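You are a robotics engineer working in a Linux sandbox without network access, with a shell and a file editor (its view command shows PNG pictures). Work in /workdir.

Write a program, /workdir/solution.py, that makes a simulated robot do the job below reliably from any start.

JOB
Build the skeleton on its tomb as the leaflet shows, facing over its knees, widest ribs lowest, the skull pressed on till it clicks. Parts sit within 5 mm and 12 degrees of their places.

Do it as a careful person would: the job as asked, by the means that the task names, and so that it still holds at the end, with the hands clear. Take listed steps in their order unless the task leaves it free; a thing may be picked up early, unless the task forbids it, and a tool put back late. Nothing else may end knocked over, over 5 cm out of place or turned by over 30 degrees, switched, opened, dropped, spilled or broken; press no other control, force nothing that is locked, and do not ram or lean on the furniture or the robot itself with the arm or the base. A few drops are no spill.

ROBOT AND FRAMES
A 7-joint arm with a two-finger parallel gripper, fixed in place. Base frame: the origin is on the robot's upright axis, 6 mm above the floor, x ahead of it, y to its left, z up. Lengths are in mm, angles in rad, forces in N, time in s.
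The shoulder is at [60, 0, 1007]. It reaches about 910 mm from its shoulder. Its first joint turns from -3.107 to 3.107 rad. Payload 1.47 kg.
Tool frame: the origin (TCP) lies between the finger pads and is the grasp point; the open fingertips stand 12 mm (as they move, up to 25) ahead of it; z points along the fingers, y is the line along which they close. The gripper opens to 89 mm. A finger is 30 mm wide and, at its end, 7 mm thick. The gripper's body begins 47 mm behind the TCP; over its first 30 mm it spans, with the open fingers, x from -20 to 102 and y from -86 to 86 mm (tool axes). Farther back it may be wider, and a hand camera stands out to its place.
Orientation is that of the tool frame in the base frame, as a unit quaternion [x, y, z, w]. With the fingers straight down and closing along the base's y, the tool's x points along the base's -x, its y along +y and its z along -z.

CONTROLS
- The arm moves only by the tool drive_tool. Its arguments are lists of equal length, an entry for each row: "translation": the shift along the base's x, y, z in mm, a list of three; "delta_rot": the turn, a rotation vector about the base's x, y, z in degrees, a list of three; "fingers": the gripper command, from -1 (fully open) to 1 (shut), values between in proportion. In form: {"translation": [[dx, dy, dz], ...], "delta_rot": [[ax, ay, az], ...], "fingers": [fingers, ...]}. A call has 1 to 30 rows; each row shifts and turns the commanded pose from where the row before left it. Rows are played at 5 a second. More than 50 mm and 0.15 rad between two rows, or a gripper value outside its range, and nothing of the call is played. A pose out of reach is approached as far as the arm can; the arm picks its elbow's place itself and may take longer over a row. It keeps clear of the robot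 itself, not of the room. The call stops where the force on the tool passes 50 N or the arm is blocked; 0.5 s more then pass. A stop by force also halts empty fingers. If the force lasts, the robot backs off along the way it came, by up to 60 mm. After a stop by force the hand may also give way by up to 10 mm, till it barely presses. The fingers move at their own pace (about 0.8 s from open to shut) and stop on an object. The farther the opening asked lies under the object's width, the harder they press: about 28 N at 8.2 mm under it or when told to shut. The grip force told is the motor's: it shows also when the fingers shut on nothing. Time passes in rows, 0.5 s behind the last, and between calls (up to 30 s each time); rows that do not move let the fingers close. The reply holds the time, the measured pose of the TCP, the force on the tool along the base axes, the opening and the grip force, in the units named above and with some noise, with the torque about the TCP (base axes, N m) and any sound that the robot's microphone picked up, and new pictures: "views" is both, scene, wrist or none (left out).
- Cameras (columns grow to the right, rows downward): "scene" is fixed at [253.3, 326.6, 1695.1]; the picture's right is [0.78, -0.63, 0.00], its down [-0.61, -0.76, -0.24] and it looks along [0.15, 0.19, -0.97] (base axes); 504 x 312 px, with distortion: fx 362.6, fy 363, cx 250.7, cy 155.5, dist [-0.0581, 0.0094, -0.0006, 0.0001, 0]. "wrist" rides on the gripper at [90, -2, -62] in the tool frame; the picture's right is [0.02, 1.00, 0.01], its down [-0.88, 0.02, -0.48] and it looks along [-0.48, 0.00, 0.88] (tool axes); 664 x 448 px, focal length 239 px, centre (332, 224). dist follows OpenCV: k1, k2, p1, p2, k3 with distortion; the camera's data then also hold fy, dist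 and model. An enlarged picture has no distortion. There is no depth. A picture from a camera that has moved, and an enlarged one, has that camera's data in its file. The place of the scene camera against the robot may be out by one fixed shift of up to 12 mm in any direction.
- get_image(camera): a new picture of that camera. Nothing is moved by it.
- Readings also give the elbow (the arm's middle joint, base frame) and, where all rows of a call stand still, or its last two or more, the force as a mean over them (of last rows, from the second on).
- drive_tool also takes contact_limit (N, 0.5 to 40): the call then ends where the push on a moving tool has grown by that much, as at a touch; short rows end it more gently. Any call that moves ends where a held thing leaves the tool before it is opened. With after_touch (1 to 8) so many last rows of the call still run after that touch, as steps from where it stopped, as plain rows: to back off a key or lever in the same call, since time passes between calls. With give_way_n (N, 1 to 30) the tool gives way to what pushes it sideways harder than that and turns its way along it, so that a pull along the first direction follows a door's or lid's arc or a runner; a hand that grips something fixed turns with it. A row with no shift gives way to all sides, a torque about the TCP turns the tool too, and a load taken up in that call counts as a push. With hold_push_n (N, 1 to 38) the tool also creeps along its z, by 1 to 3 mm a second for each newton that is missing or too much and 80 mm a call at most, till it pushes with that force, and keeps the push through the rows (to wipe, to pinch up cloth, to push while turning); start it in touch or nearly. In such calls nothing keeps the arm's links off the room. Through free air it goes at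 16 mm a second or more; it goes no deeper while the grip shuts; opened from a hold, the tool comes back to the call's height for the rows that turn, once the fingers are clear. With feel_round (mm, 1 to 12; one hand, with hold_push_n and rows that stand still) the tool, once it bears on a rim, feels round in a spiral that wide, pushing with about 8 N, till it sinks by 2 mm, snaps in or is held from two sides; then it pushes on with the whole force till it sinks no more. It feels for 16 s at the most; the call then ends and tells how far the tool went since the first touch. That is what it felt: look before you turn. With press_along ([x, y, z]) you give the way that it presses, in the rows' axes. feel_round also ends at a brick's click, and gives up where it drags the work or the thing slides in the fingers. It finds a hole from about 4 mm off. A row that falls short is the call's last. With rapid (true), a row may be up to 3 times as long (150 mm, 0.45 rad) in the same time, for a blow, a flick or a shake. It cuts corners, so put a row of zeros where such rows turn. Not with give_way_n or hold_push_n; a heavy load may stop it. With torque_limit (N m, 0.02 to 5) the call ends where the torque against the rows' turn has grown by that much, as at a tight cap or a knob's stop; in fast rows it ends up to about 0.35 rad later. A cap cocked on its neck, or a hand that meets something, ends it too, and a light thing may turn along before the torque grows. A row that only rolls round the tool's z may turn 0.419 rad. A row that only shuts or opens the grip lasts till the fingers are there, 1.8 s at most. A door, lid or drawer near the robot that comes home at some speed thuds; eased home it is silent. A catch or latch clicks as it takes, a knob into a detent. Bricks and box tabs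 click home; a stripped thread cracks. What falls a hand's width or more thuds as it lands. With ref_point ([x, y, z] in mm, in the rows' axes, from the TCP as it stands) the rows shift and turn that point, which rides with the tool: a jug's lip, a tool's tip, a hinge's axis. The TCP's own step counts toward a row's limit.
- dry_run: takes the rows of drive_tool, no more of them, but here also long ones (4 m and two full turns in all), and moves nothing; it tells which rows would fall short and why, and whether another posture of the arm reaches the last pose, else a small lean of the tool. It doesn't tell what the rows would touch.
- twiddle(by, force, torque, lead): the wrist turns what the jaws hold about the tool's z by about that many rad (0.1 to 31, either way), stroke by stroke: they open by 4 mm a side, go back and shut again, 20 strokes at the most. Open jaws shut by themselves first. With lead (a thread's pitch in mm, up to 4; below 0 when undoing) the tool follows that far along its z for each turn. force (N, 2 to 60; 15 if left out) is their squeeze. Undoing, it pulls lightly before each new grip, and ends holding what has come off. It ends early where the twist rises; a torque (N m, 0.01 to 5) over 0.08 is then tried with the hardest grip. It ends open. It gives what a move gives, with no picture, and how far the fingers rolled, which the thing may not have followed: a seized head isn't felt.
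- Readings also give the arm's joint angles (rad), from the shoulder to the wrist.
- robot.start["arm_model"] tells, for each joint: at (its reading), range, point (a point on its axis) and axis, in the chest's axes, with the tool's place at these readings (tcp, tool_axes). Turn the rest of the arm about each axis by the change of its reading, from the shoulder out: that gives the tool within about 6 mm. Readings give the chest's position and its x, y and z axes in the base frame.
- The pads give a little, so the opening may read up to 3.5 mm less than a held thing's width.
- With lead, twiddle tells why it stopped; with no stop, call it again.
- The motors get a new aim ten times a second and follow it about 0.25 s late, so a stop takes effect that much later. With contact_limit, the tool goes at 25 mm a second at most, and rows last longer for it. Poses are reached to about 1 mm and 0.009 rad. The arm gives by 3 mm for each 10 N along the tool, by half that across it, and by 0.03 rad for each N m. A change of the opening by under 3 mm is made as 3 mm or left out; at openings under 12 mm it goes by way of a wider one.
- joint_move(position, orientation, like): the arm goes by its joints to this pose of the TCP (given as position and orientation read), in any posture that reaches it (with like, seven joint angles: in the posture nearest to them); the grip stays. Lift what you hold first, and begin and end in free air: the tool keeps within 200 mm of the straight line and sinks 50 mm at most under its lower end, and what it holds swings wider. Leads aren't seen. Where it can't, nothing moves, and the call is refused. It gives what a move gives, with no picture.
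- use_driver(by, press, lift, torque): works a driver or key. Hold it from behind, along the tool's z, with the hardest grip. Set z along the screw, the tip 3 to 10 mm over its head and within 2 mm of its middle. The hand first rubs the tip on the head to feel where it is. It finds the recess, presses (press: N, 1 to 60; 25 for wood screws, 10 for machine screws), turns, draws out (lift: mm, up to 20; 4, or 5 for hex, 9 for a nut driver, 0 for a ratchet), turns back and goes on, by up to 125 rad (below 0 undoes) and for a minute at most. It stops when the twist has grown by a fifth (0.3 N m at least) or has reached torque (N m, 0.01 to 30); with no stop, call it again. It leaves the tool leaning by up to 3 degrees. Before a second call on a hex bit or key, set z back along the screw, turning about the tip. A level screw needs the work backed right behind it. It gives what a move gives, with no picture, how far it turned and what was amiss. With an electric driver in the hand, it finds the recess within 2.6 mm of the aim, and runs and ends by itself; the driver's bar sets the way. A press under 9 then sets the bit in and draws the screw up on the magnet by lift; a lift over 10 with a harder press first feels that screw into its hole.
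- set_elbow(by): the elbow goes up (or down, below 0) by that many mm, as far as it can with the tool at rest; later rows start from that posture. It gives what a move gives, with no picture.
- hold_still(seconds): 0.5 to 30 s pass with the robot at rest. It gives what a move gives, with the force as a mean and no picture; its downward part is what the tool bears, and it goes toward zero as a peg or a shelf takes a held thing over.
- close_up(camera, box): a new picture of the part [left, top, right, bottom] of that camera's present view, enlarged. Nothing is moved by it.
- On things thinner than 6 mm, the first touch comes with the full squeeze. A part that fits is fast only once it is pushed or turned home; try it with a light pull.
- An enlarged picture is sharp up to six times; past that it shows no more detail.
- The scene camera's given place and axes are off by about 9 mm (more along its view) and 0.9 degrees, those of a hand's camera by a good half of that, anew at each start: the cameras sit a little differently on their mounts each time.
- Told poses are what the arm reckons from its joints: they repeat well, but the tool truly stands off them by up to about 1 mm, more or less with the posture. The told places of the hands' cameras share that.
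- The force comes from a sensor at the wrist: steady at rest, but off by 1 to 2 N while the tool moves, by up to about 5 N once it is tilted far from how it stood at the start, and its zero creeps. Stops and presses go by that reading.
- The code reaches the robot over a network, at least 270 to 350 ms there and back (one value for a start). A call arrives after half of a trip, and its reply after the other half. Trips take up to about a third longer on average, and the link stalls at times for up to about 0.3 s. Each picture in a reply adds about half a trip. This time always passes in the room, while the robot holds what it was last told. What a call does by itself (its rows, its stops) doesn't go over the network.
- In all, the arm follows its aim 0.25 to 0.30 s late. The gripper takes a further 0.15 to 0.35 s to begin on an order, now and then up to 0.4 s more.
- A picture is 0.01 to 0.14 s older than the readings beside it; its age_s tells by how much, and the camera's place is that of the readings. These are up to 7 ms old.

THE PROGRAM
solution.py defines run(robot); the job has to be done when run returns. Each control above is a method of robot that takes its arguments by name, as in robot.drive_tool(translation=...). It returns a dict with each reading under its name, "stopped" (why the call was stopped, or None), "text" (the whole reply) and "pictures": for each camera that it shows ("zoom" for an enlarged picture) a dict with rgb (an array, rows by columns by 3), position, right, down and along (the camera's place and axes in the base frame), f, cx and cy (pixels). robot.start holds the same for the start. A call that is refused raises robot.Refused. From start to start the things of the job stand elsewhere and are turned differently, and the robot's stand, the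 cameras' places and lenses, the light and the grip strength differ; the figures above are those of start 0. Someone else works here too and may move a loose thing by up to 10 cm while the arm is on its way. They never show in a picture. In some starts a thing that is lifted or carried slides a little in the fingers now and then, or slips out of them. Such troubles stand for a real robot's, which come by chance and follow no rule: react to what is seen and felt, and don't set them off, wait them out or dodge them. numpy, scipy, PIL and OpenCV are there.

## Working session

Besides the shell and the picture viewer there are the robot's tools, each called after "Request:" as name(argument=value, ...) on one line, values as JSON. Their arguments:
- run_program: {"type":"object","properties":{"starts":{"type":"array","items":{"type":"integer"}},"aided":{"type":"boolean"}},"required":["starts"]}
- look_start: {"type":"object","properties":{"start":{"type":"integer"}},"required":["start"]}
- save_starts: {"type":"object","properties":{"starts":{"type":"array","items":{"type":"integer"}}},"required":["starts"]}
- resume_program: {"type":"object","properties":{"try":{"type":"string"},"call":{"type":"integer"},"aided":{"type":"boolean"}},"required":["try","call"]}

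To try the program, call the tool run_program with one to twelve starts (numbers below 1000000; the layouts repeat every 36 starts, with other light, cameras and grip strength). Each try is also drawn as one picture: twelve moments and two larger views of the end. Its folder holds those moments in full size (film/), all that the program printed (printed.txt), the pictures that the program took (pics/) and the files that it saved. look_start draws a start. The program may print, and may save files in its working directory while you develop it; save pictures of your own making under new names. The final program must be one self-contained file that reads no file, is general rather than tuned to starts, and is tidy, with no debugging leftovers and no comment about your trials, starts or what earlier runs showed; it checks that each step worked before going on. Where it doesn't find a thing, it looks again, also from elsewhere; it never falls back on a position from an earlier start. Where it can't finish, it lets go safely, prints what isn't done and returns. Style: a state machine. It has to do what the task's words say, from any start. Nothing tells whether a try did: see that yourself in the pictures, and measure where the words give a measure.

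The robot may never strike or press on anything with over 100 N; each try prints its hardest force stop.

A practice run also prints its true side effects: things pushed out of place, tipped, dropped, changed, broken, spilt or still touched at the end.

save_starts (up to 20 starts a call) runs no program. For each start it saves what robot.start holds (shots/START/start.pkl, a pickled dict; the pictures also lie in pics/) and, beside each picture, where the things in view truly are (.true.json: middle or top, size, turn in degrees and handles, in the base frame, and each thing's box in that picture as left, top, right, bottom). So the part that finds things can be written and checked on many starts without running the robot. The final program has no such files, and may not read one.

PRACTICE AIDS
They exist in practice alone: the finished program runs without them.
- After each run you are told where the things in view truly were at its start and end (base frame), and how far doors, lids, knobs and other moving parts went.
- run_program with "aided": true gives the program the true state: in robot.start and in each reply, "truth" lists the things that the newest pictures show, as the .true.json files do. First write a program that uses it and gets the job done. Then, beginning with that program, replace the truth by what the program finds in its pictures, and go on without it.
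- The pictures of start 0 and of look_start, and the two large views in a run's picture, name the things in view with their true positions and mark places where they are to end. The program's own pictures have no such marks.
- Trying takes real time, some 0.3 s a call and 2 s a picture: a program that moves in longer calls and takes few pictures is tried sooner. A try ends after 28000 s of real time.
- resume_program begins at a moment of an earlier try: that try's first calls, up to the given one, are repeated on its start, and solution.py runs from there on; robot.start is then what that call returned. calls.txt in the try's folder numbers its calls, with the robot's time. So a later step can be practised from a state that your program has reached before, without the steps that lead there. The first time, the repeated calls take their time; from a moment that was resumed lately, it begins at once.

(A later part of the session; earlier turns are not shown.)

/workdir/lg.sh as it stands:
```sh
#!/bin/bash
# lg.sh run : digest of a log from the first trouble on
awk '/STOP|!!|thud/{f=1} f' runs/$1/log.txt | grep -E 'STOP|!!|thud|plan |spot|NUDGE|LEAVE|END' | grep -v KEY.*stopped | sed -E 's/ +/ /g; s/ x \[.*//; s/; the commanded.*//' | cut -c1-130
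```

```bash
cd /workdir && cat src/35_search.py src/60_survey.py src/50_arm.py
```

```text
# ---------------------------------------------------------------- finding things in pictures

def camera_correction(views):
    """How the camera truly sits against its told pose: the pose that makes the lines of
    sight to the same features in different views meet."""
    sift = cv2.SIFT_create(1500, contrastThreshold=0.02, enable_precise_upscale=True)
    found = [sift.detectAndCompute(cv2.cvtColor(view.rgb, cv2.COLOR_RGB2GRAY), None) for view in views]
    rays = [view.rays([key.pt for key in keys]) @ view.camera[:3, :3] for view, (keys, _) in zip(views, found)]
    cameras, sights, blur = [], [], []
    for i, j in itertools.combinations(range(len(views)), 2):
        for best, second in cv2.BFMatcher().knnMatch(found[i][1], found[j][1], k=2):
            if best.distance < 0.72 * second.distance and norm(views[i].eye - views[j].eye) > 30:
                cameras.append((views[i].camera, views[j].camera))
                sights.append((rays[i][best.queryIdx], rays[j][best.trainIdx]))
                blur.append(np.hypot(found[i][0][best.queryIdx].size, found[j][0][best.trainIdx].size))
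    cameras, sights = np.array(cameras), np.array(sights)
    weight = 1 / (0.4 + 40 * np.array(blur) / views[0].f)

    def correction(state):
        return pose(state[3:], Rotation.from_rotvec(state[:3] / 1000).as_matrix())

    def misses(state):
        """In mrad."""
        true = cameras @ correction(state)
        ways = np.einsum("nkij,nkj->nki", true[..., :3, :3], sights)
        normals = np.cross(np.diff(true[..., :3, 3], axis=1), ways)
        return 1000 * (normals[:, 0] * ways[:, 1]).sum(1) / norm(normals, axis=(1, 2))

    state = np.zeros(6)
    for limit, softness in ((40, 6), (10, 2), (4, 0.6)):
        kept = np.abs(misses(state)) < limit
        state = least_squares(lambda s: np.r_[(misses(s) * weight)[kept], s / 100], state,
                              loss="cauchy", f_scale=softness).x
    return correction(state)


def tints(view):
    """Brightness, yellowness and redness of each pixel, as logarithms against the table, which
    is the bluest large surface. Not a number where the fingers are."""
    logs = np.log(cv2.GaussianBlur(view.rgb.astype(np.float32), (0, 0), 0.9) + 4)
    result = logs @ np.array([[1 / 3, 1 / 3, 1 / 3], [0.5, 0.5, -1], [1, -1, 0]], np.float32).T
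    fingers = Shape([block(box_corners(*box)) for box in finger_boxes(view.opening)])
    result[cv2.dilate(view.fill(view.silhouettes(fingers, view.tool)), np.ones((9, 9), np.uint8)) > 0] = np.nan
    sample = result[::3, ::3].reshape(-1, 3)
    sample = sample[(sample[:, 0] > np.nanpercentile(sample[:, 0], 80) - 0.9) & (sample[:, 0] < np.log(240))]
    return result - np.median(sample[sample[:, 1] < np.percentile(sample[:, 1], 10) + 0.045], axis=0)


def ramp(values, low, high):
    return np.clip((values - low) / (high - low), 0, 1)


def ivory(view):
    """How much each pixel looks like bone, from 0 to 1: yellowish or, in glare, brighter than the table near it."""
    bright, yellow, red = np.moveaxis(view.tints, 2, 0)
    coarse = cv2.resize(np.nan_to_num(bright), None, fx=60 / view.f, fy=60 / view.f, interpolation=cv2.INTER_AREA)
    around = cv2.resize(ndimage.percentile_filter(coarse, 75, 15), bright.shape[::-1])
    glare = ramp(view.rgb.max(2), 165.0, 195.0) * ramp(bright - around, 0.05, 0.12)
    return (np.maximum(ramp(yellow, 0.04, 0.11), glare) * ramp(red, 0.19, 0.13)
            * ramp(bright, -1.1, -0.7)).astype(np.float32)


def bare_table(view):
    """The pixels that show the table: smooth patches of its colour, not dark throughout."""
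    tint = np.nan_to_num(view.tints, nan=-3.0)
    bright, yellow, red = np.moveaxis(cv2.blur(tint, (3, 3)), 2, 0)
    smooth = np.hypot(*np.gradient(bright)) < 0.045
    patches, _ = ndimage.label(smooth & (np.abs(yellow) < 0.035) & (np.abs(red) < 0.035))
    lit = np.bincount(patches[bright > -0.3], minlength=patches.max() + 1) > 300
    return (lit[patches] & (patches > 0)).astype(np.float32)


class Chart:
    """A square grid on a level, onto which pictures are laid."""

    def __init__(self, middle, half, grain):
        self.middle, self.grain = np.array(middle, float), grain
        self.half = int(half / grain)
        self.size = 2 * self.half + 1
        self.grid = self.points(np.dstack(np.meshgrid(*[np.arange(self.size)] * 2)))

    def points(self, cells):
        flat = (np.asarray(cells, float) - self.half) * self.grain
        return self.middle + np.concatenate([flat, np.zeros_like(flat[..., :1])], -1)

    def cells(self, points):
        return (np.asarray(points) - self.middle)[..., :2] / self.grain + self.half

    def lay(self, view, image, above=0.0):
        pixels = view.project(self.grid + above * UP)[0].astype(np.float32)
        return cv2.remap(image, pixels, None, cv2.INTER_LINEAR, borderValue=(np.nan,) * 3)

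    def peak(self, values):
        return self.grid[np.unravel_index(values.argmax(), values.shape)]

    def hull(self, points):
        """The cells inside the convex hull of the points."""
        corners = cv2.convexHull(np.round(self.cells(points)).astype(np.int32))
        return cv2.fillConvexPoly(np.zeros((self.size, self.size), np.uint8), corners, 1) > 0

    def distances(self, points):
        """For each cell, how far it is from the nearest of the points, seen from above."""
        empty = np.ones((self.size, self.size), bool)
        x, y = np.clip(np.round(self.cells(points)), 0, self.size - 1).astype(int).T
        empty[y, x] = False
        return ndimage.distance_transform_edt(empty) * self.grain + (0 if len(x) else np.inf)


def known_mean(layers):
    """The mean over the layers that hold a number; a cell that few of them know counts less."""
    return np.nansum(layers, 0) / np.maximum(np.isfinite(layers).sum(0), len(layers) / 2).astype(np.float32)


def table_level(views, middle):
    """The height at which the views agree best about the table's outline."""
    chart = Chart(middle, 450, 4.0)
    floors = [ramp(view.tints[..., 1], 0.1, 0.3) for view in views]

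    def discord(above):
        layers = np.array([chart.lay(view, floor, above) for view, floor in zip(views, floors)])
        mean = known_mean(layers)
        rim = ndimage.distance_transform_edt(~ndimage.binary_opening(mean < 0.02, iterations=4)) < 10
        return np.nansum((layers - mean)[:, rim] ** 2) / rim.sum()

    return middle[2] + min(np.arange(-40.0, 41.0, 4.0), key=discord)


def find_box(shape, views, middle, scales, known=None):
    """Find the tomb or the holder by the rectangle of its top, or where it is known to have been.
    middle is a point on the table."""
    chart = Chart(middle, 450, 2.5)
    half = shape.solids[0].centres.max(0)[:2] / chart.grain
    guesses = [Body(shape, known.pose, known.scale, np.inf)] if known else []
    for scale in scales:
        layers = np.array([chart.lay(view, view.tints, TOP * scale) for view in views])
        slope = (np.gradient(layers, axis=2) + 1j * np.gradient(layers, axis=1)) ** 2
        edges = known_mean(slope.sum(3) * (np.abs(slope).sum(3) + 0.03 ** 2) ** -1)
        wood = known_mean(ramp(layers[..., 2], 0.05, 0.15))
        maps = np.dstack([edges.real, edges.imag, 1 - wood if shape is TOMB else wood]).astype(np.float32)
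        x, y = np.round(half * scale).astype(int)
        for yaw in range(0, 180, 4):
            warp = cv2.getRotationMatrix2D((chart.half, chart.half), yaw, 1.0)
            turned = cv2.warpAffine(maps, warp, maps.shape[:2])
            across = turned[..., :2] @ heading(2 * yaw)[:2].astype(np.float32)
            ends = np.sqrt(np.maximum(cv2.blur(across, (2, 2 * y)), 0))
            sides = np.sqrt(np.maximum(cv2.blur(-across, (2 * x, 2)), 0))
            score = sum(np.roll(ends, way * x, 1) + np.roll(sides, way * y, 0) for way in (1, -1))
            score *= cv2.blur(turned[..., 2], (2 * x, 2 * y))
            _, best, _, cell = cv2.minMaxLoc(score)
            place = chart.points(cv2.invertAffineTransform(warp) @ (*cell, 1))
            guesses.append(Body(shape, standing(place, yaw), scale, best))
    fits = [fit(guess.at(guess.pose @ turn("z", back)), views, (4, 4, 5, 0, 0, 4, 0.03), 6.0)
            for guess in distinct(guesses, 3, 15, 20) for back in (0, 180)]
    return max(fits, key=lambda body: body.score)


def distinct(bodies, count, apart, angle):
    """The bodies with the best scores, leaving out those that lie much like a better one."""
    kept = []
    for body in sorted(bodies, key=lambda body: -body.score):
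        if not any(alike(body.pose, other.pose, apart, angle) for other in kept):
            kept.append(body)
        if len(kept) == count:
            break
    return kept


def resting(body, attitude, spot):
    """The pose of a body that rests, in an attitude, on a spot."""
    points = body.at(attitude).skin()
    return pose(spot - (*points[:, :2].mean(0), points[:, 2].min())) @ attitude


def coverage(body, views):
    """The share of a body's image that has the colour of bone."""
    points = body.skin()[::3]
    shares = np.concatenate([pick(view.ivory, view.project(points[view.shows(points)])[0]) for view in views])
    return np.nansum(shares) / max(np.isfinite(shares).sum(), 1)


def likeness(body, views, chart, layers, slack):
    """Slide a body over the charted views by up to slack cells, to where bone colour fills it best."""
    size = chart.size - 2 * slack
    score = 0

    def paint(view, loops):
        mask = np.zeros((size, size), np.uint8)
        for loop in loops:
            cast = view.eye + (loop - view.eye) * (chart.middle[2] - view.eye[2]) / (loop[:, 2:] - view.eye[2])
            cv2.fillConvexPoly(mask, cv2.convexHull(np.round(chart.cells(cast) - slack).astype(np.int32)), 1)
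        return mask

    frame = body.frame
    for view, layer in zip(views, layers):
        eye = apply(inv(frame), view.eye)
        whole = paint(view, [apply(frame, points) for points in body.shape.grazing_points(eye)])
        dark = paint(view, [apply(frame, rim.points) for rim in body.shape.rims if rim.painted and rim.faces_eye(eye)])
        no_bone = cv2.dilate(whole, np.ones((7, 7), np.uint8)) - whole + 2.0 * dark
        pattern = (whole > dark) / max(whole.sum() - dark.sum(), 1) - no_bone / no_bone.sum()
        score = score + cv2.matchTemplate(layer, pattern.astype(np.float32), cv2.TM_CCORR) / len(views)
    _, best, _, cell = cv2.minMaxLoc(score)
    return Body(body.shape, shift(*(np.array(cell) - slack) * chart.grain) @ body.pose, body.scale, best)


def recognise(kind, views, spot, scale, fallen, others):
    """The best fit of a kind of bone that lies on the level of a spot, near it."""
    slack = int(max(36, scale * kind.radius + 4))
    chart = Chart(spot + 8 * UP, 2 * slack + 16, 1.0)
    layers = []
    for view in views:
        pixels, depth = view.project(chart.grid.reshape(-1, 3))
        taken = pick(view.depths(others), pixels / 2) < depth + 3
        layers.append(np.nan_to_num(chart.lay(view, view.ivory), nan=0.3))
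        layers[-1].flat[taken] = 0.3
    bone = Body(kind, np.eye(4), scale)
    guesses = [likeness(bone.at(resting(bone, attitude, spot)), views, chart, layers, slack)
               for attitude in kind.attitudes(fallen)]
    guesses = [likeness(guess.at(turn_about(guess.middle, yaw * UP) @ guess.pose), views, chart, layers, 3)
               for guess in distinct(guesses, 10 if fallen else 5, 6, 20) for yaw in (-5, 0, 5)]
    guesses = distinct(guesses, 10 if fallen else 5, 6, 20)
    spread = (4, 4, 2, 15, 15, 15, 0) if fallen else (4, 4, 0.1, 0, 0, 15, 0)
    fits = [fit(guess, views, spread, 5.0, others, pivot=guess.middle)
            for guess in guesses if guess.score > max(0.15, guesses[0].score - 0.15)]
    if not fits:
        return Body(kind, guesses[0].pose, scale)
    best = max(fits, key=lambda body: body.score)
    best = fit(best, views, spread, 2.0, others, pivot=best.middle)
    unlike, like = (0.45, 0.7) if kind is VERTEBRA else (0.05, 0.3)
    best.score *= ramp(likeness(best, views, chart, layers, 1).score, unlike, like)
    return best


# ---------------------------------------------------------------- looking round

FOUND = 0.5  # the least score of a thing that counts as seen


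class Surveyor:
    """Looks the table over with the hand camera and brings the scene up to date."""

    # Bearing from the table's middle, distance from the shoulder, twist and tilt of the hand.
    ROUND = ((0, 560, 0, 30), (-23, 540, 0, 30), (-15, 400, -80, 10), (3, 420, -120, 0),
             (2, 400, 0, 30), (25, 560, 0, 30), (21, 420, 90, 10), (0, 520, 110, 20))

    def __init__(self, arm, scene):
        self.arm, self.scene = arm, scene
        self.rounds = 0
        self.idle_spots = np.zeros((0, 3))  # where a close look has found no bone

    def survey(self):
        scene = self.scene
        views = self.look_round()
        if scene.tomb is None:
            scene.middle[2] = table_level(views, scene.middle)
        scene.loose = [bone for bone in scene.loose if coverage(bone, views) > 0.5]
        self.find_tomb(views)
        if self.rounds > 1 and scene.step < len(STEPS):
            self.find_in_place(STEPS[scene.step][0])
        self.find_holder(views)
        scene.chart_table(views)
        for level in (scene.table, scene.table + TOP * scene.scale)[:self.rounds]:
            self.find_bones(views, level, fallen=self.rounds > 1)
        scene.chart_clutter(views)

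    def look_round(self):
        """Wide views from all round; each round takes them from somewhat other places."""
        arm, shoulder = self.arm, self.arm.model.shoulder
        middle = arm.model.bearing(self.scene.middle) + (0, 6, -6, 14, -14)[self.rounds % 5]
        arm.set_opening(arm.WIDEST)
        if not self.rounds:
            arm.drive(raised(arm.tool, max(shoulder[2] + 50 - arm.tool[2, 3], 0)))
        pictures, tools = [], []
        for offset, reach, twist, tilt in self.ROUND:
            bearing = np.clip(middle + offset, -98, 98)
            tool = hand_pose(shoulder + reach * heading(bearing) + 35 * UP, bearing + twist, tilt)
            if arm.model.solve(tool) is not None:
                arm.travel(tool)
                pictures.append(arm.robot.get_image(camera="wrist")["pictures"]["wrist"])
                tools.append(arm.tool)
        if not self.rounds:
            arm.calibrate(pictures, tools)
        self.rounds += 1
        return [arm.view(picture) for picture in pictures]

    def observe(self, points, count, views=(), without=()):
        """Add enlarged views of some points, each from another side, till there are so many."""
        arm, views, middle = self.arm, list(views), (points.min(0) + points.max(0)) / 2
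        planner = Planner(arm, self.scene, *without)
        while len(views) < count:
            eye = apply(arm.tool, arm.mount[:3, 3])
            if (views or unit(eye - middle)[2] < 0.88 or eye[2] < middle[2] + 250
                    or not planner.in_view(middle, arm.tool) or planner.hidden(middle, eye, 30)):
                lookout = planner.lookout(middle, [view.eye for view in views])
                if lookout is not None:
                    arm.set_opening(arm.WIDEST)
                    arm.travel(lookout)
            views.append(arm.look(points))
        return views

    def find_again(self, views, known, shape):
        """The pose of the tomb or the holder, taken to be the same way round as it was."""
        box = find_box(shape, views, self.scene.middle, [self.scene.scale], known)
        about = known and abs(wrap(yaw_of(box.pose) - yaw_of(known.pose))) > 90
        return standing((*box.position[:2], self.scene.table), yaw_of(box.pose) + (180 if about else 0))

    def find_tomb(self, views):
        scene, known = self.scene, self.scene.tomb
        if known:
            tomb = scene.tomb = known.at(self.find_again(views, known, TOMB))
        else:
            tomb = scene.tomb = find_box(TOMB, views, scene.middle, np.arange(0.88, 1.13, 0.04))
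        close = self.observe(tomb.skin(), 1 if known else 3, without=(tomb, *scene.placed))
        spread = (3, 3, 0, 0, 0, 2, 0) if known else (3, 3, 3, 0, 0, 2, 0.02)
        scene.tomb = fit(tomb, close, spread, 3.0, scene.points(tomb, clutter=False))
        if scene.tomb.score < FOUND:
            scene.tomb = known
            raise Setback("the tomb is not found")
        scene.middle[2] = scene.tomb.position[2]

    def see_place(self, step, views):
        """The best fit of a step's bone about its place."""
        place, others = self.scene.place(step), self.scene.points(step, clutter=False)
        guesses = [place.at(place.pose @ turn("x", lean) @ turn("z", yaw))
                   for lean in ((0, 4, -4) if place.shape.pegged else (0,)) for yaw in (0, 5, -5)]
        fits = [fit(guess, views, (1, 1, 2, 3, 3, 3, 0), 4.0, others) for guess in guesses]
        return max(fits, key=lambda body: body.score - norm(rotation_between(place.pose, body.pose)) / 120)

    def find_in_place(self, kind):
        """A bone that has left the fingers may have dropped home. A limb that sits badly is taken anew."""
        scene = self.scene
        for step in scene.open_steps(kind) if kind in scene.missing() else ():
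            place = scene.place(step)
            views = self.observe(place.skin(), 3, without=(scene.tomb, *scene.placed))
            seen = self.see_place(step, views)
            if seen.score > FOUND and coverage(seen, views) > 0.6:
                if alike(seen.pose, place.pose, 4.5 if kind.pegged else 6, 11):
                    scene.note_placed(step, seen)
                elif kind.pegged:
                    scene.loose.append(seen)
                return

    def find_holder(self, views):
        scene = self.scene
        holder = scene.holder = Body(HOLDER, self.find_again(views, scene.holder, HOLDER_BLOCK), scene.scale)
        if not {LEG, ARM} & set(scene.missing()):
            return
        close = self.observe(holder.point(box_corners((-50, -100, 0), (50, 100, 120))), 2, without=(holder,))
        for either_way, offset in itertools.product((holder.pose, holder.pose @ turn("z", 180)), HOLDER_SOCKETS):
            mouth = either_way @ pose(offset * scene.scale)
            guesses = [Body(kind, mouth @ turn("z", yaw), scene.scale)
                       for kind in scene.missing() if kind.pegged for yaw in range(0, 360, 90)]
            if guesses and all(distance(mouth, bone.pose) > 15 for bone in scene.loose):
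                limb = max(guesses, key=lambda guess: coverage(guess, close))
                limb = fit(limb, close, (1.5, 1.5, 0.7, 4, 4, 4, 0), 5.0, scene.points(clutter=False))
                if limb.score > FOUND and coverage(limb, close) > 0.6:
                    scene.loose.append(scene.as_gripped(limb))
                    holder.pose = either_way

    def find_bones(self, views, level, fallen):
        scene = self.scene
        chart, promise = scene.promising_spots(views, level)
        promise[(promise < 0.1) | (self.arm.model.reach(chart.grid) > 820)] = 0
        for _ in range(2 * len(scene.missing()) + 3):
            if not scene.missing() or not promise.any():
                return
            spot = chart.peak(promise * np.where(chart.distances(self.idle_spots) < 50, 0.25, 1))
            bone = self.identify(spot, fallen)
            if bone.score > FOUND:
                scene.loose.append(bone)
                promise[chart.distances(bone.skin()) < 14] = 0
            else:
                promise[chart.distances([spot]) < 30] = 0
                self.idle_spots = np.r_[self.idle_spots, [spot]]

    def identify(self, spot, fallen):
        """The missing bone that is most like what lies at a spot."""
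        scene = self.scene
        others = scene.points(clutter=False)
        radius = max(70, *(1.6 * kind.radius for kind in scene.missing())) if fallen else 45
        room = spot + np.c_[circle(8) * radius, np.full(8, 15)]

        def best(kinds, views):
            bones = [recognise(kind, views, spot, scene.scale, tipped, others)
                     for kind in kinds for tipped in {False, fallen}]
            return max(bones, key=lambda bone: bone.score - 0.15 * (bone.shape is VERTEBRA)
                       - 0.06 * (lean_of(bone.pose) > 0.01))

        views = self.observe(room, 3 if fallen else 1)
        bone = best(scene.missing(), views)
        if len(views) == 1 and 0.4 < bone.score < (1.01 if bone.shape is SKULL else 0.7):
            bone = best(scene.missing(), self.observe(room, 3, views))
        return bone


# ---------------------------------------------------------------- the robot's controls

class Setback(Exception):
    """A step did not work out."""


def camera_pose(picture):
    axes = np.array([picture["right"], picture["down"], picture["along"]], float).T
    return pose(picture["position"], Rotation.from_matrix(axes).as_matrix())


class Arm:
    """Moves the tool through the scene and takes pictures with the hand camera."""

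    WIDEST = 88.9

    def __init__(self, robot, scene):
        self.robot, self.scene = robot, scene
        self.model = Kinematics(robot.start)
        self.fingers = -1.0
        self.held = None  # the bone in the fingers, in the tool's frame
        self.clicked = False
        self.note(robot.start)
        self.aim = self.tool
        self.lens = robot.start["pictures"]["wrist"]
        self.mount = inv(self.tool) @ camera_pose(self.lens)
        self.correction = np.eye(4)

    def note(self, reply):
        self.tool = pose(reply["position"], Rotation.from_quat(reply["orientation"]).as_matrix())
        self.joints = np.array(reply["joint angles"], float)
        self.opening = float(reply["opening"])
        self.force = np.array(reply.get("mean force", reply["force"]), float)
        self.clicked |= any(sound in str(reply.get("heard")) for sound in ("click", "snap"))
        if "left the tool" in str(reply.get("stopped")):
            self.held = None
        return reply

    def drive(self, *targets, stride=40.0, still=2, **options):
        """Move straight from pose to pose, stride mm in a row. Tells whether it got there."""
        rows, start = [], self.aim
        for target in targets:
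            way, twist = target[:3, 3] - self.aim[:3, 3], rotation_between(self.aim, target)
            count = int(np.ceil(max(norm(way) / stride, norm(twist) / 8.0, 1e-3)))
            rows += [np.r_[way, twist] / count] * count
            self.aim = target
        rows = np.array(rows + [np.zeros(6)] * still)
        for batch in np.array_split(rows, -(-len(rows) // 30)):
            reply = self.note(self.robot.drive_tool(
                translation=batch[:, :3].tolist(), delta_rot=batch[:, 3:].tolist(),
                fingers=[self.fingers] * len(batch), **options))
            if reply["stopped"] or any("out of reach" in key for key in reply):
                if "row's line" in (reply["stopped"] or "") and len(targets) == 1:
                    along = unit(self.aim[:3, 3] - start[:3, 3])
                    self.aim = pose(along * (along @ (self.tool - self.aim)[:3, 3])) @ self.aim
                else:
                    self.aim = self.tool
                return False
        return True

    def settle(self, target):
        """Go to a pose in free air; the moves that follow make up for how far the tool stands off it."""
        self.drive(target, stride=8)
        self.aim = self.tool

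    def creep(self, target, stride, limit=7):
        """Go gently toward a pose, on past passing touches. Tells how far the tool stays short of it."""
        way = unit((target - self.tool)[:3, 3])
        for _ in range(5):
            before = self.tool
            if self.drive(target, stride=stride, contact_limit=limit) or way @ (self.tool - before)[:3, 3] < 0.7:
                break
        return way @ (target - self.tool)[:3, 3]

    def ease(self, height, unloaded):
        """Go up or down a little, giving way to what pushes the tool sideways."""
        sideways = np.clip(0.4 * (self.force - unloaded)[:2], -1.5, 1.5)
        return self.drive(shift(*sideways, height) @ self.aim, stride=max(1.3, abs(height) / 2))

    def draw_out(self, unloaded):
        """Lift a peg out of its socket without taking the socket along, or else go back down."""
        start = self.aim
        for attempt in range(16):
            sticks = (unloaded - self.force)[2] > 2.5
            if self.tool[2, 3] > start[2, 3] + 17 and not sticks:
                return True
            self.ease(-2.5 if sticks else 3 if attempt < 2 else 5, unloaded)
        self.drive(start, stride=2)
        return False

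    def set_opening(self, opening):
        """Ask for an opening; the fingers go there during the next rows."""
        self.fingers = float(np.clip(1 - 2 * opening / self.WIDEST, -1, 1))

    def move_fingers(self, opening):
        self.set_opening(opening)
        self.drive(still=6)

    def move_joints(self, tools, joints):
        """Go by the joints to the last of the poses, in the given posture; failing that, go through the poses."""
        try:
            reply = self.note(self.robot.joint_move(
                position=tools[-1][:3, 3].tolist(), like=joints.tolist(),
                orientation=Rotation.from_matrix(tools[-1][:3, :3]).as_quat().tolist()))
        except self.robot.Refused:
            return self.drive(*tools, still=0)
        self.aim = self.tool if reply["stopped"] else tools[-1]
        return not reply["stopped"]

    def carry_through(self, tools, joints):
        """Go slowly through the poses, then bring the elbow round in steps so small that the tool stays put."""
        if not self.drive(*tools, stride=20, still=0):
            return False
        postures = np.linspace(self.joints, joints, int(abs(self.joints[2] - joints[2]) / 0.16 + 1.3))
        return all(self.move_joints(tools[-1:], posture) for posture in postures[1:])

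    def travel(self, target, swivel=0.0):
        """Go to a pose by a way that is clear, arriving with the given swivel of the elbow."""
        load, stride, sweep = (self.held.skin()[::3], 20, 0.4) if self.held else ((), 35, 1.2)
        swing = self.carry_through if self.held else self.move_joints
        opening = max(self.opening, (1 - self.fingers) * self.WIDEST / 2)
        up, tools, joints, down = Planner(self, self.scene).route(self.aim, self.joints, target, swivel, opening, load)
        parts = np.array_split(np.arange(1, len(tools)), int(np.ptp(joints[:, :6], axis=0).max() / sweep) + 1)
        if not (self.drive(*up[1:], stride=stride, still=0)
                and all(swing(tools[part[0]:part[-1] + 1], joints[part[-1]]) for part in parts)
                and self.drive(*down[1:], stride=stride, still=3)):
            lost = len(load) and not self.held
            raise Setback("the bone has slipped out" if lost else "the hand was stopped on its way")
        self.aim = self.tool

    def view(self, picture):
        told = camera_pose(picture)
        return View(picture, told @ self.correction, told @ inv(self.mount), self.opening)

    def calibrate(self, pictures, tools):
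        mount = np.mean([inv(tool) @ camera_pose(picture) for picture, tool in zip(pictures, tools)], 0)
        self.mount = pose(mount[:3, 3], Rotation.from_matrix(mount[:3, :3]).as_matrix())
        self.correction = camera_correction([self.view(picture) for picture in pictures])

    def look(self, points, margin=10.0):
        """An enlarged picture of the part of the view that holds the points, and a margin in mm."""
        local = apply(inv(self.tool @ self.mount @ self.correction), points)
        depth = np.maximum(local[:, 2:], 20.0)
        size = np.array(self.lens["rgb"].shape[1::-1], float)
        low = np.maximum(self.lens["f"] * ((local[:, :2] - margin) / depth).min(0) + size / 2, 0)
        high = np.minimum(self.lens["f"] * ((local[:, :2] + margin) / depth).max(0) + size / 2, size)
        half = size / 2 * np.clip(((high - low) / size).max(), 1 / 6, 1)
        middle = np.clip((low + high) / 2, half, size - half)
        reply = self.robot.close_up(camera="wrist", box=np.r_[middle - half, middle + half].tolist())
        return self.view(reply["pictures"]["zoom"])
```

```bash
cd /workdir && for s in 36 43; do echo == $s; ./lg.sh 032_start$s | head -60; done
```

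```text
== 36
 STOP stopped in row 3: the held thing left the tool
 !! Setback('the bone has slipped out')
 spot [248.4 515.2 733.6] vertebra 0.85 [247.9 514.4 733.7] yaw 38 lean 0
 plan vertebra w 19.8 mid [-9. 0. 20.8] lean 40/40 sw 0.0/0.0 aside 23 to 3 cost 2.90
 plan vertebra w 19.8 mid [-9. 0. 20.2] lean 30/30 sw 0.0/0.0 aside 21 to 4 cost 2.68
 STOP stopped in row 8: the held thing left the tool
 KEY c295 heard : thud
 !! Setback('the bone has slipped out')
 spot [336.4 535.2 733.6] vertebra 0.72 [335.6 538.7 743.2] yaw 12 lean 90
[677s c354] NUDGE step 4
 spot [332.4 515.2 733.6] vertebra 0.21 [326.6 518.4 743.9] yaw -118 lean 90
 spot [460.4 527.2 733.6] vertebra 0.00 [451.4 489. 733.6] yaw 55 lean 0
 spot [376.4 479.2 733.6] vertebra 0.00 [353.3 440.1 733.6] yaw 5 lean 0
 spot [416.4 447.2 733.6] vertebra 0.00 [404.3 440.1 733.6] yaw 0 lean 0
 spot [660.4 411.2 733.6] vertebra 0.00 [692.3 425.1 733.6] yaw 5 lean 0
 spot [608.4 607.2 801.1] vertebra 0.00 [645.4 604. 801.1] yaw 45 lean 0
 spot [608.4 415.2 801.1] vertebra 0.00 [628.4 382. 801.1] yaw 30 lean 0
 spot [488.4 691.2 801.1] vertebra 0.00 [449.3 721.1 801.1] yaw 15 lean 0
 spot [504.4 463.2 801.1] vertebra 0.00 [524.3 500.1 801.1] yaw 5 lean 0
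 spot [240.4 619.2 801.1] vertebra 0.00 [249.4 640.1 801.1] yaw 25 lean 0
 !! Setback('no vertebra is found')
 spot [416.4 551.2 733.6] vertebra 0.00 [397.4 563. 733.6] yaw 40 lean 0
 spot [300.4 747.2 733.6] vertebra 0.00 [327.4 708. 733.6] yaw 30 lean 0
 spot [128.4 815.2 733.6] vertebra 0.00 [122.8 815.5 733.6] yaw -13 lean 0
 spot [320.4 415.2 733.6] vertebra 0.00 [353.8 440.4 733.6] yaw 14 lean 0
 spot [280.4 587.2 733.6] vertebra 0.00 [305.4 575. 733.6] yaw 60 lean 0
 spot [160.4 775.2 801.1] vertebra 0.00 [139.4 814.6 801.1] yaw 45 lean 0
 spot [172.4 723.2 801.1] vertebra 0.00 [133.4 758.1 801.1] yaw 80 lean 0
 spot [716.4 483.2 801.1] vertebra 0.00 [719.3 475.1 801.1] yaw 5 lean 0
 spot [396.4 743.2 801.1] vertebra 0.00 [409.8 768.9 801.1] yaw 44 lean 0
 spot [356.4 355.2 801.1] vertebra 0.00 [351.3 386.1 801.1] yaw 10 lean 0
 !! Setback('no vertebra is found')
 spot [340.4 711.2 733.6] vertebra 0.00 [329.4 702. 733.6] yaw 50 lean 0
 spot [128.4 815.2 733.6] vertebra 0.00 [122.9 817.6 733.6] yaw 19 lean 0
 spot [332.4 515.2 733.6] vertebra 0.22 [336.1 513.9 744.2] yaw -121 lean 91
 spot [432.4 547.2 733.6] vertebra 0.00 [471.4 572. 733.6] yaw 45 lean 0
 spot [448.4 519.2 733.6] vertebra 0.00 [438.4 505.1 733.6] yaw 75 lean 0
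 spot [668.4 463.2 801.1] vertebra 0.00 [664.3 424.1 801.1] yaw 15 lean 0
 spot [564.4 631.2 801.1] vertebra 0.00 [537.6 604. 801. ] yaw -3 lean 0
 spot [136.4 799.2 801.1] vertebra 0.00 [139.6 825.6 800.9] yaw -24 lean 0
 spot [644.4 571.2 801.1] vertebra 0.00 [682.4 577. 801.1] yaw 45 lean 0
 spot [512.4 535.2 801.1] vertebra 0.00 [506.3 548.7 801.1] yaw -18 lean 0
 !! Setback('no vertebra is found')
 spot [128.4 815.2 733.6] vertebra 0.00 [124.2 814.9 733.6] yaw 59 lean 0
 spot [616.4 363.2 733.6] vertebra 0.00 [632.8 357.2 733.5] yaw 48 lean 0
 spot [332.4 515.2 733.6] vertebra 0.22 [336.1 513.5 744.1] yaw -119 lean 91
 spot [556.4 295.2 733.6] vertebra 0.00 [597. 313.5 733.6] yaw -6 lean 0
 spot [452.4 531.2 733.6] vertebra 0.00 [477.4 570.8 734.4] yaw 26 lean 0
 spot [408.4 335.2 801.1] vertebra 0.00 [444.3 310.1 801.1] yaw 0 lean 0
 spot [-79.6 715.2 801.1] vertebra 0.00 [-116.6 700. 801.1] yaw 35 lean 0
 spot [432.4 707.2 801.1] vertebra 0.00 [452.3 741.1 801.1] yaw 5 lean 0
 spot [132.4 799.2 801.1] vertebra 0.00 [122.8 819.3 801.1] yaw 24 lean 0
 spot [300.4 679.2 801.1] vertebra 0.00 [334.3 686.1 801. ] yaw 28 lean 0
 !! Setback('no vertebra is found')
END 1813s calls 1050 cpu 138
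== 43
 STOP stopped in row 7: the held thing left the tool
 !! Setback('the bone has slipped out')
 spot [359.2 422.4 742.2] vertebra 0.81 [358.8 424.6 739.8] yaw 118 lean 1
 plan vertebra w 21.8 mid [-9. 0. 17.3] lean 5/5 sw 0.0/0.0 aside 15 to 3 cost 10.65
[532s c279] NUDGE step 4
 !! Setback('there is no way to take the vertebra')
[610s c315] NUDGE step 4
 !! Setback('there is no way to take the vertebra')
[695s c354] NUDGE step 4
 !! Setback('there is no way to take the vertebra')
[772s c390] NUDGE step 4
 !! Setback('there is no way to take the vertebra')
[850s c426] NUDGE step 4
 !! Setback('there is no way to take the vertebra')
[928s c462] NUDGE step 4
 !! Setback('there is no way to take the vertebra')
[1008s c498] NUDGE step 4
 !! Setback('there is no way to take the vertebra')
[1092s c537] NUDGE step 4
 !! Setback('there is no way to take the vertebra')
[1166s c573] NUDGE step 4
 !! Setback('there is no way to take the vertebra')
[1245s c609] NUDGE step 4
 !! Setback('there is no way to take the vertebra')
[1324s c645] NUDGE step 4
 !! Setback('there is no way to take the vertebra')
[1399s c681] NUDGE step 4
 !! Setback('there is no way to take the vertebra')
[1486s c720] NUDGE step 4
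 !! Setback('there is no way to take the vertebra')
[1559s c756] NUDGE step 4
 !! Setback('there is no way to take the vertebra')
[1639s c792] NUDGE step 4
 !! Setback('there is no way to take the vertebra')
END 1668s calls 795 cpu 406
```

```bash
cd /workdir && cat dev/dbg.py dev/p1.py dev/t_leg.py; grep -n "spot" runs/032_start36/log.txt | sed -n 9,14p; ./lg.sh 032_start40 | head -70
```

```text
# ======== debug hooks
import pickle as _pk, time as _tm
np.set_printoptions(precision=1,suppress=True,linewidth=200)
_LOG=open('log.txt','w');_N=[0];_T=[0.];_S=[''];_C=[0]
def _p(*a): print(*a,file=_LOG,flush=True)
def _draw(view,b,others):
    im=view.rgb[:,:,::-1].copy()
    s=outline(b,view,None if others is None else view.depths(others))
    if len(s.pixels):
        o,t=find_edges(view,s,6);ok=(t*(np.abs(o)<(0.7+0.2*view.f/s.depth)[:,None])).max(1)
        for p,g in zip(s.pixels,ok): cv2.circle(im,tuple(np.round(p*8).astype(int)),7,(0,200,0) if g>.5 else (0,0,255),-1,cv2.LINE_AA,3)
    return im
_fit=fit
def fit(body,views,spread,reach,others=None,axes=np.eye(3),pivot=None):
    import sys
    r=_fit(body,views,spread,reach,others,axes,pivot);who=sys._getframe(1).f_code.co_name
    if who not in('recognise','find_box'):
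        nm=getattr(body.shape,'name','tomb' if body.shape is TOMB else 'holder');_N[0]+=1
        _p(f'   fit#{_N[0]} {who} {nm} {r.score:.2f} d',np.round((r.position-body.position)@axes,2),'r',rotation_between(body.pose,r.pose)@axes,f's {r.scale:.4f}' if spread[6] else '')
        cv2.imwrite(f'f{_N[0]:03d}.jpg',np.hstack([cv2.resize(_draw(v,r,others),(664,448)) for v in views[:3]]))
        _pk.dump(dict(who=who,name=nm,pose=body.pose,scale=body.scale,out=r.pose,score=r.score,spread=spread,reach=reach,others=None if others is None else others.astype(np.float32),axes=axes,pivot=pivot,
            views=[dict(jpg=cv2.imencode('.jpg',v.rgb,[1,97])[1],f=v.f,cx=v.centre[0]+.5,cy=v.centre[1]+.5,camera=v.camera,tool=v.tool,opening=v.opening) for v in views]),open(f'f{_N[0]:03d}.pkl','wb'))
    return r
_idf=Surveyor.identify
def _identify(self,spot,fallen):
    b=_idf(self,spot,fallen);_p('   spot',spot,b.shape.name,f'{b.score:.2f}',b.position,f'yaw {yaw_of(b.pose):.0f} lean {lean_of(b.pose):.0f}');return b
Surveyor.identify=_identify
def _wrap(name):
    f=getattr(Builder,name)
    def g(self):
        _p(f'[{_T[0]:.0f}s c{_C[0]}] {name.upper()} step {self.step}');t=_tm.process_time()
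        try: r=f(self)
        except Exception as e: _p('  !!',repr(e));raise
        finally:
            if _tm.process_time()-t>4: _p(f'   cpu {_tm.process_time()-t:.1f}')
        if name=='choose' and r is State.APPROACH:
            p=self.plan;_p(f'   plan {p.bone.shape.name} w {p.grip.width:.1f} mid',p.grip.middle,f'lean {lean_of(p.bone.pose@p.grip.tool@DOWN):.0f}/{lean_of(p.goal.pose@p.grip.tool@DOWN):.0f} sw {p.pick_swivel}/{p.place_swivel} aside {p.aside:.0f} to {p.goal.step} cost {p.cost:.2f} x',p.grip.tool[:3,0])
        return r
    setattr(Builder,name,g)
for _s in State:
    if _s is not State.DONE: _wrap(_s.name.lower())
_drv=Arm.drive
def _drive(self,*t,**k):
    ok=_drv(self,*t,**k)
    if not ok or not t or any(o in k for o in('contact_limit','hold_push_n')):
        _p('   drive',ok,'err',(self.tool-(t[-1] if t else self.aim))[:3,3],'F',self.force,f'op {self.opening}')
    return ok
Arm.drive=_drive
class _Spy:
    def __init__(s,r): s._r=r;s.start=r.start;s.Refused=r.Refused
    def __getattr__(s,n):
        f=getattr(s._r,n)
        def g(**k):
            r=f(**k);_C[0]+=1;_T[0]=r.get('time',_T[0])
            if r['stopped'] and "row's line" not in r['stopped']: _p('   STOP',r['stopped'])
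            for key in r:
                if key not in('stopped','text','time','position','orientation','force','mean force','wrist_torque','opening','gripper_force','joint angles','elbow','chest position','chest axes','pictures','truth','taken') and 'joints allow' not in key and 'of its own' not in key: _p(f'   KEY c{_C[0]}',key,':',r[key])
            return r
        return g
_lr=Surveyor.look_round
def _look_round(self):
    V=_lr(self);_pk.dump(dict(views=[dict(jpg=cv2.imencode('.png',v.rgb)[1],f=v.f,cx=v.centre[0]+.5,cy=v.centre[1]+.5,camera=v.camera,tool=v.tool,opening=v.opening) for v in V]),open(f'round{self.rounds}.pkl','wb'));return V
Surveyor.look_round=_look_round
_run=run
def run(robot):
    try: _run(_Spy(robot))
    finally: _p(f'END {_T[0]:.0f}s calls {_C[0]} cpu {_tm.process_time():.0f}')
_trv=Arm.travel
def _travel(self,target,*a,**k):
    j0=self.joints.copy();p0=self.tool[:3,3].copy()
    try: _trv(self,target,*a,**k)
    finally:
        with np.printoptions(precision=2):
            _p('     travel',p0.round(),'->',target[:3,3].round(),f'lean {lean_of(target@DOWN):.0f}',a,'want',self.model.solve(target,*a[:1]),'got',self.joints,f'c{_C[0]}')
Arm.travel=_travel
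_ch=Builder.choose
def _choose(self):
    S=self.scene;b=lambda x:(getattr(x.shape,'name',''),x.pose,x.scale)
    _pk.dump(dict(middle=S.middle,tomb=b(S.tomb),holder=b(S.holder),loose=[b(x) for x in S.loose],placed=S.placed,clutter=S.clutter.astype(np.float32),chart=S.chart.middle,inland=S.inland.astype(np.float32),home=self.skull_home),open(f's{_C[0]:04d}.pkl','wb'))
    return _ch(self)
Builder.choose=_choose
# offline planning on the true layouts
from lib import *
N={'pelvis':PELVIS,'vertebra':VERTEBRA,'wide rib ring':WIDE_RIBS,'middle rib ring':MIDDLE_RIBS,'narrow rib ring':NARROW_RIBS,'shoulder bone':SHOULDERS,'skull':SKULL}
class R: Refused=KeyError
def make(s):
    r=R();r.start=pickle.load(open(f'/workdir/shots/{s}/start.pkl','rb'));B=Builder(r);S=B.scene;TT=truth(s);T={t['name']:t for t in TT}
    if 'stone tomb' not in T: return None
    t=T['stone tomb'];z=t['foot_top_z'][0];k=t['size'][2]/179;S.middle[2]=z
    S.tomb=Body(TOMB,standing([*t['centre'][:2],z],t['yaw']),k)
    def body(kind,t,zz):
        sk=kind.skin()*k;c=(sk.min(0)+sk.max(0))/2*[1,1,0]
        return Body(kind,standing([*t['centre'][:2],zz],t['yaw'])@pose(-c),k)
    S.loose=[body(N[t['name']],t,z) for t in TT if t['name'] in N]
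    legs=[body(LEG,t,z+70*k) for t in TT if t['name']=='skeleton leg']
    if len(legs)<2: return None
    P=legs[0].pose.copy();P[:3,3]=(legs[0].position+legs[1].position)/2
    S.holder=Body(HOLDER,P@shift(0,44*k-2,-70*k),k)
    S.loose+=[Body(kd,S.holder.pose@pose(np.array(p)*k)@(turn('x',3.3) if kd is LEG else turn('y',3.3)),k) for kd,p in zip((LEG,LEG,ARM,ARM),HOLDER_SOCKETS)]
    S.chart=Chart(S.middle,520,4.);P=S.points();S.inland=ndimage.distance_transform_edt(ndimage.binary_dilation(S.chart.hull(P),iterations=8))*4
    return B
def restore(run,call):
    r=R();r.start=pickle.load(open(f'/workdir/shots/{int(run.split("start")[1])%36%24}/start.pkl','rb'));B=Builder(r);S=B.scene;d=pickle.load(open(f'/workdir/runs/{run}/s{call:04d}.pkl','rb'))
    S.middle=d['middle'];S.tomb=Body(TOMB,*d['tomb'][1:]);S.holder=Body(HOLDER,*d['holder'][1:]);S.loose=[Body(KINDS[x[0]],*x[1:]) for x in d['loose']]
    S.placed,S.clutter,S.inland,S.chart,B.skull_home=d['placed'],d['clutter'],d['inland'],Chart(d['chart'],520,4.),d['home'];return B
if __name__=='__main__':
  for s in map(int,sys.argv[1:]):
    B=make(s)
    if not B: print(s,'incomplete');continue
    S=B.scene;out=[];t0=time.time()
    out.append(f'r{B.arm.model.reach(S.tomb.point(POST)):.0f}');B.surveyor.survey=lambda:0;first=B.survey();B.skull_home=True
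    while B.step<12 and len(out)<20:
        st=B.step
        try:
            r=first if first is State.MOVE_TOMB else B.choose();first=None
            if r is State.MOVE_TOMB:
                a,b=Planner(B.arm,S,S.tomb).tomb_move();o=S.tomb.pose;S.tomb.pose=b@inv(a)@o;out.append(f'TOMB({distance(o,S.tomb.pose):.0f},{norm(rotation_between(a,b)):.0f},s{S.scale:.2f})');continue
            if r is State.NUDGE: b=B.candidates()[0];u,v=Planner(B.arm,S,b).nudge(b);b.pose=pose((v-u)[:3,3]*.8)@b.pose;out.append('NUDGE');continue
            if r is not State.APPROACH: out.append(r.name);raise Setback('')
            p=B.plan
            if not p.goal.slide: p.bone.pose=p.goal.pose;out.append('ASIDE:'+p.bone.shape.name[:4]);continue
            S.loose.remove(p.bone);st=p.goal.step
            out.append(f'{lean_of(p.goal.pose@p.grip.tool@DOWN):.0f}/{tip_reach(p.grip.width)-p.grip.middle[2]:.0f}'+(f'/{p.cost:.0f}' if p.cost>3.5 else '')+('D' if p.goal.cost else '')+('s' if p.pick_swivel or p.place_swivel else ''))
        except Setback as e: out.append('NOWAY' if 'way' in str(e) else str(e))
        S.placed[st]=inv(S.tomb.pose)@S.place(st).pose
    print(s,*out,f'{time.time()-t0:.0f}s',flush=True)
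from lib import *
run='/workdir/runs/029_start10'
F=sorted(glob.glob(run+'/pics/*zoom.json'),key=lambda f:int(f.split('/')[-1].split('_')[0]))
i=[k for k,f in enumerate(F) if norm(np.array(json.load(open(f))['position'][:2])-(192.5,517.5))<3][0]
d=load_fit(run+'/f144.pkl');d=d if isinstance(d,dict) else d[0]
v=d['views'][0]
f0=min(F,key=lambda f:norm(np.array(json.load(open(f))['position'])-v.eye))
told=camera_pose(json.load(open(f0)));corr=inv(told)@v.camera;mount=inv(v.tool)@told
V=[]
for f in F[i:i+3]:
    j=json.load(open(f));j['rgb']=cv2.imread(f.replace('json','png'))[:,:,::-1];c=camera_pose(j);V.append(View(j,c@corr,c@inv(mount),88.9))
t=time.time();b=recognise(LEG,V,np.array([192.5,517.5,740.4]),d['scale'],True,d['others']);print(b.score,b.position,yaw_of(b.pose),lean_of(b.pose),time.time()-t)
mont([draw(v,[b]) for v in V],3,'/workdir/tmp/m.png',0.6)
36:   spot [216.4 655.2 733.6] wide rib ring 0.84 [223.7 656.8 733.7] yaw -150 lean 0
149:   spot [248.4 515.2 733.6] vertebra 0.85 [247.9 514.4 733.7] yaw 38 lean 0
212:   spot [336.4 535.2 733.6] vertebra 0.72 [335.6 538.7 743.2] yaw 12 lean 90
240:   spot [332.4 515.2 733.6] vertebra 0.21 [326.6 518.4 743.9] yaw -118 lean 90
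244:   spot [460.4 527.2 733.6] vertebra 0.00 [451.4 489.  733.6] yaw 55 lean 0
248:   spot [376.4 479.2 733.6] vertebra 0.00 [353.3 440.1 733.6] yaw 5 lean 0
 STOP stopped in row 9: the held thing left the tool
 KEY c184 heard : thud
 !! Setback('the bone has slipped out')
 spot [638.3 322.1 731.6] vertebra 0.83 [638. 321.3 732.1] yaw 45 lean 0
 plan vertebra w 21.5 mid [-9. 0. 19.8] lean 40/40 sw 0.0/1.1 aside 23 to 3 cost 3.51
 plan vertebra w 21.5 mid [-9. 0. 20.] lean 60/60 sw 0.0/0.0 aside 24 to 4 cost 7.45
 plan wide rib ring w 48.5 mid [-5. 0. 18.] lean 20/20 sw 0.0/0.0 aside 43 to 5 cost 2.89
 plan middle rib ring w 49.8 mid [ 0. 0. 15.9] lean 5/5 sw 0.0/0.0 aside 42 to 6 cost 2.01
 plan narrow rib ring w 39.0 mid [ 0. 0. 17.2] lean 5/5 sw 0.0/0.0 aside 15 to 7 cost 2.01
 plan shoulder bone w 18.3 mid [-5. 0. 18.8] lean 5/5 sw 0.0/0.0 aside 50 to 8 cost 2.35
 plan skull w 41.8 mid [0. 0. 9.7] lean 0/0 sw 0.0/0.0 aside 29 to 9 cost 0.69
 plan arm w 10.6 mid [ 0. 0. 13.9] lean 23/20 sw 0.0/0.0 aside 18 to 10 cost 5.06
 plan arm w 10.6 mid [ 5. 0. 10.9] lean 2/4 sw 0.0/0.0 aside 25 to 11 cost 3.79
 !! Setback('the arm has slid too far in the fingers')
 KEY c527 heard : thud
 spot [626.3 446.1 731.6] arm 0.87 [650.7 509.4 740. ] yaw -166 lean 90
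[1205s c591] NUDGE step 11
 spot [646.3 502.1 731.6] arm 0.84 [650.7 509.2 740.1] yaw -166 lean 90
[1360s c664] NUDGE step 11
 spot [666.3 550.1 731.6] arm 0.31 [656.7 494.8 741.1] yaw -147 lean 96
 spot [630.3 442.1 731.6] arm 0.85 [650.9 509.4 739.9] yaw -166 lean 90
[1536s c745] NUDGE step 11
 spot [646.3 502.1 731.6] arm 0.84 [650.6 509.3 740.2] yaw -166 lean 90
[1692s c817] NUDGE step 11
 spot [646.3 502.1 731.6] arm 0.86 [650.8 509.4 739.5] yaw -166 lean 90
[1845s c889] NUDGE step 11
 spot [626.3 446.1 731.6] arm 0.88 [650.6 509.3 740.1] yaw -166 lean 90
[1992s c958] NUDGE step 11
 spot [646.3 502.1 731.6] arm 0.87 [650.5 509.4 740.2] yaw -166 lean 90
[2146s c1030] NUDGE step 11
 spot [630.3 442.1 731.6] arm 0.84 [650.7 509.4 740. ] yaw -166 lean 90
[2293s c1098] NUDGE step 11
 spot [646.3 502.1 731.6] arm 0.86 [650.9 509.5 740. ] yaw -166 lean 90
[2450s c1170] NUDGE step 11
 spot [646.3 502.1 731.6] arm 0.86 [650.8 509.3 739.9] yaw -166 lean 90
[2608s c1243] NUDGE step 11
 spot [626.3 450.1 731.6] arm 0.84 [649.1 515.3 739.8] yaw -167 lean 90
[2757s c1312] NUDGE step 11
 spot [622.3 490.1 731.6] arm 0.84 [649.3 515.2 740.1] yaw -167 lean 90
[2909s c1384] NUDGE step 11
 spot [630.3 586.1 731.6] arm 0.22 [658.6 561.6 765.9] yaw -89 lean 76
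 spot [590.3 622.1 731.6] arm 0.22 [509.5 675.8 741.8] yaw -48 lean 121
 spot [626.3 450.1 731.6] arm 0.88 [649.2 515.3 739.9] yaw -167 lean 90
[3101s c1477] NUDGE step 11
 spot [642.3 506.1 731.6] arm 0.86 [649.2 515.4 739.9] yaw -167 lean 90
[3254s c1550] NUDGE step 11
END 3309s calls 1559 cpu 866
```

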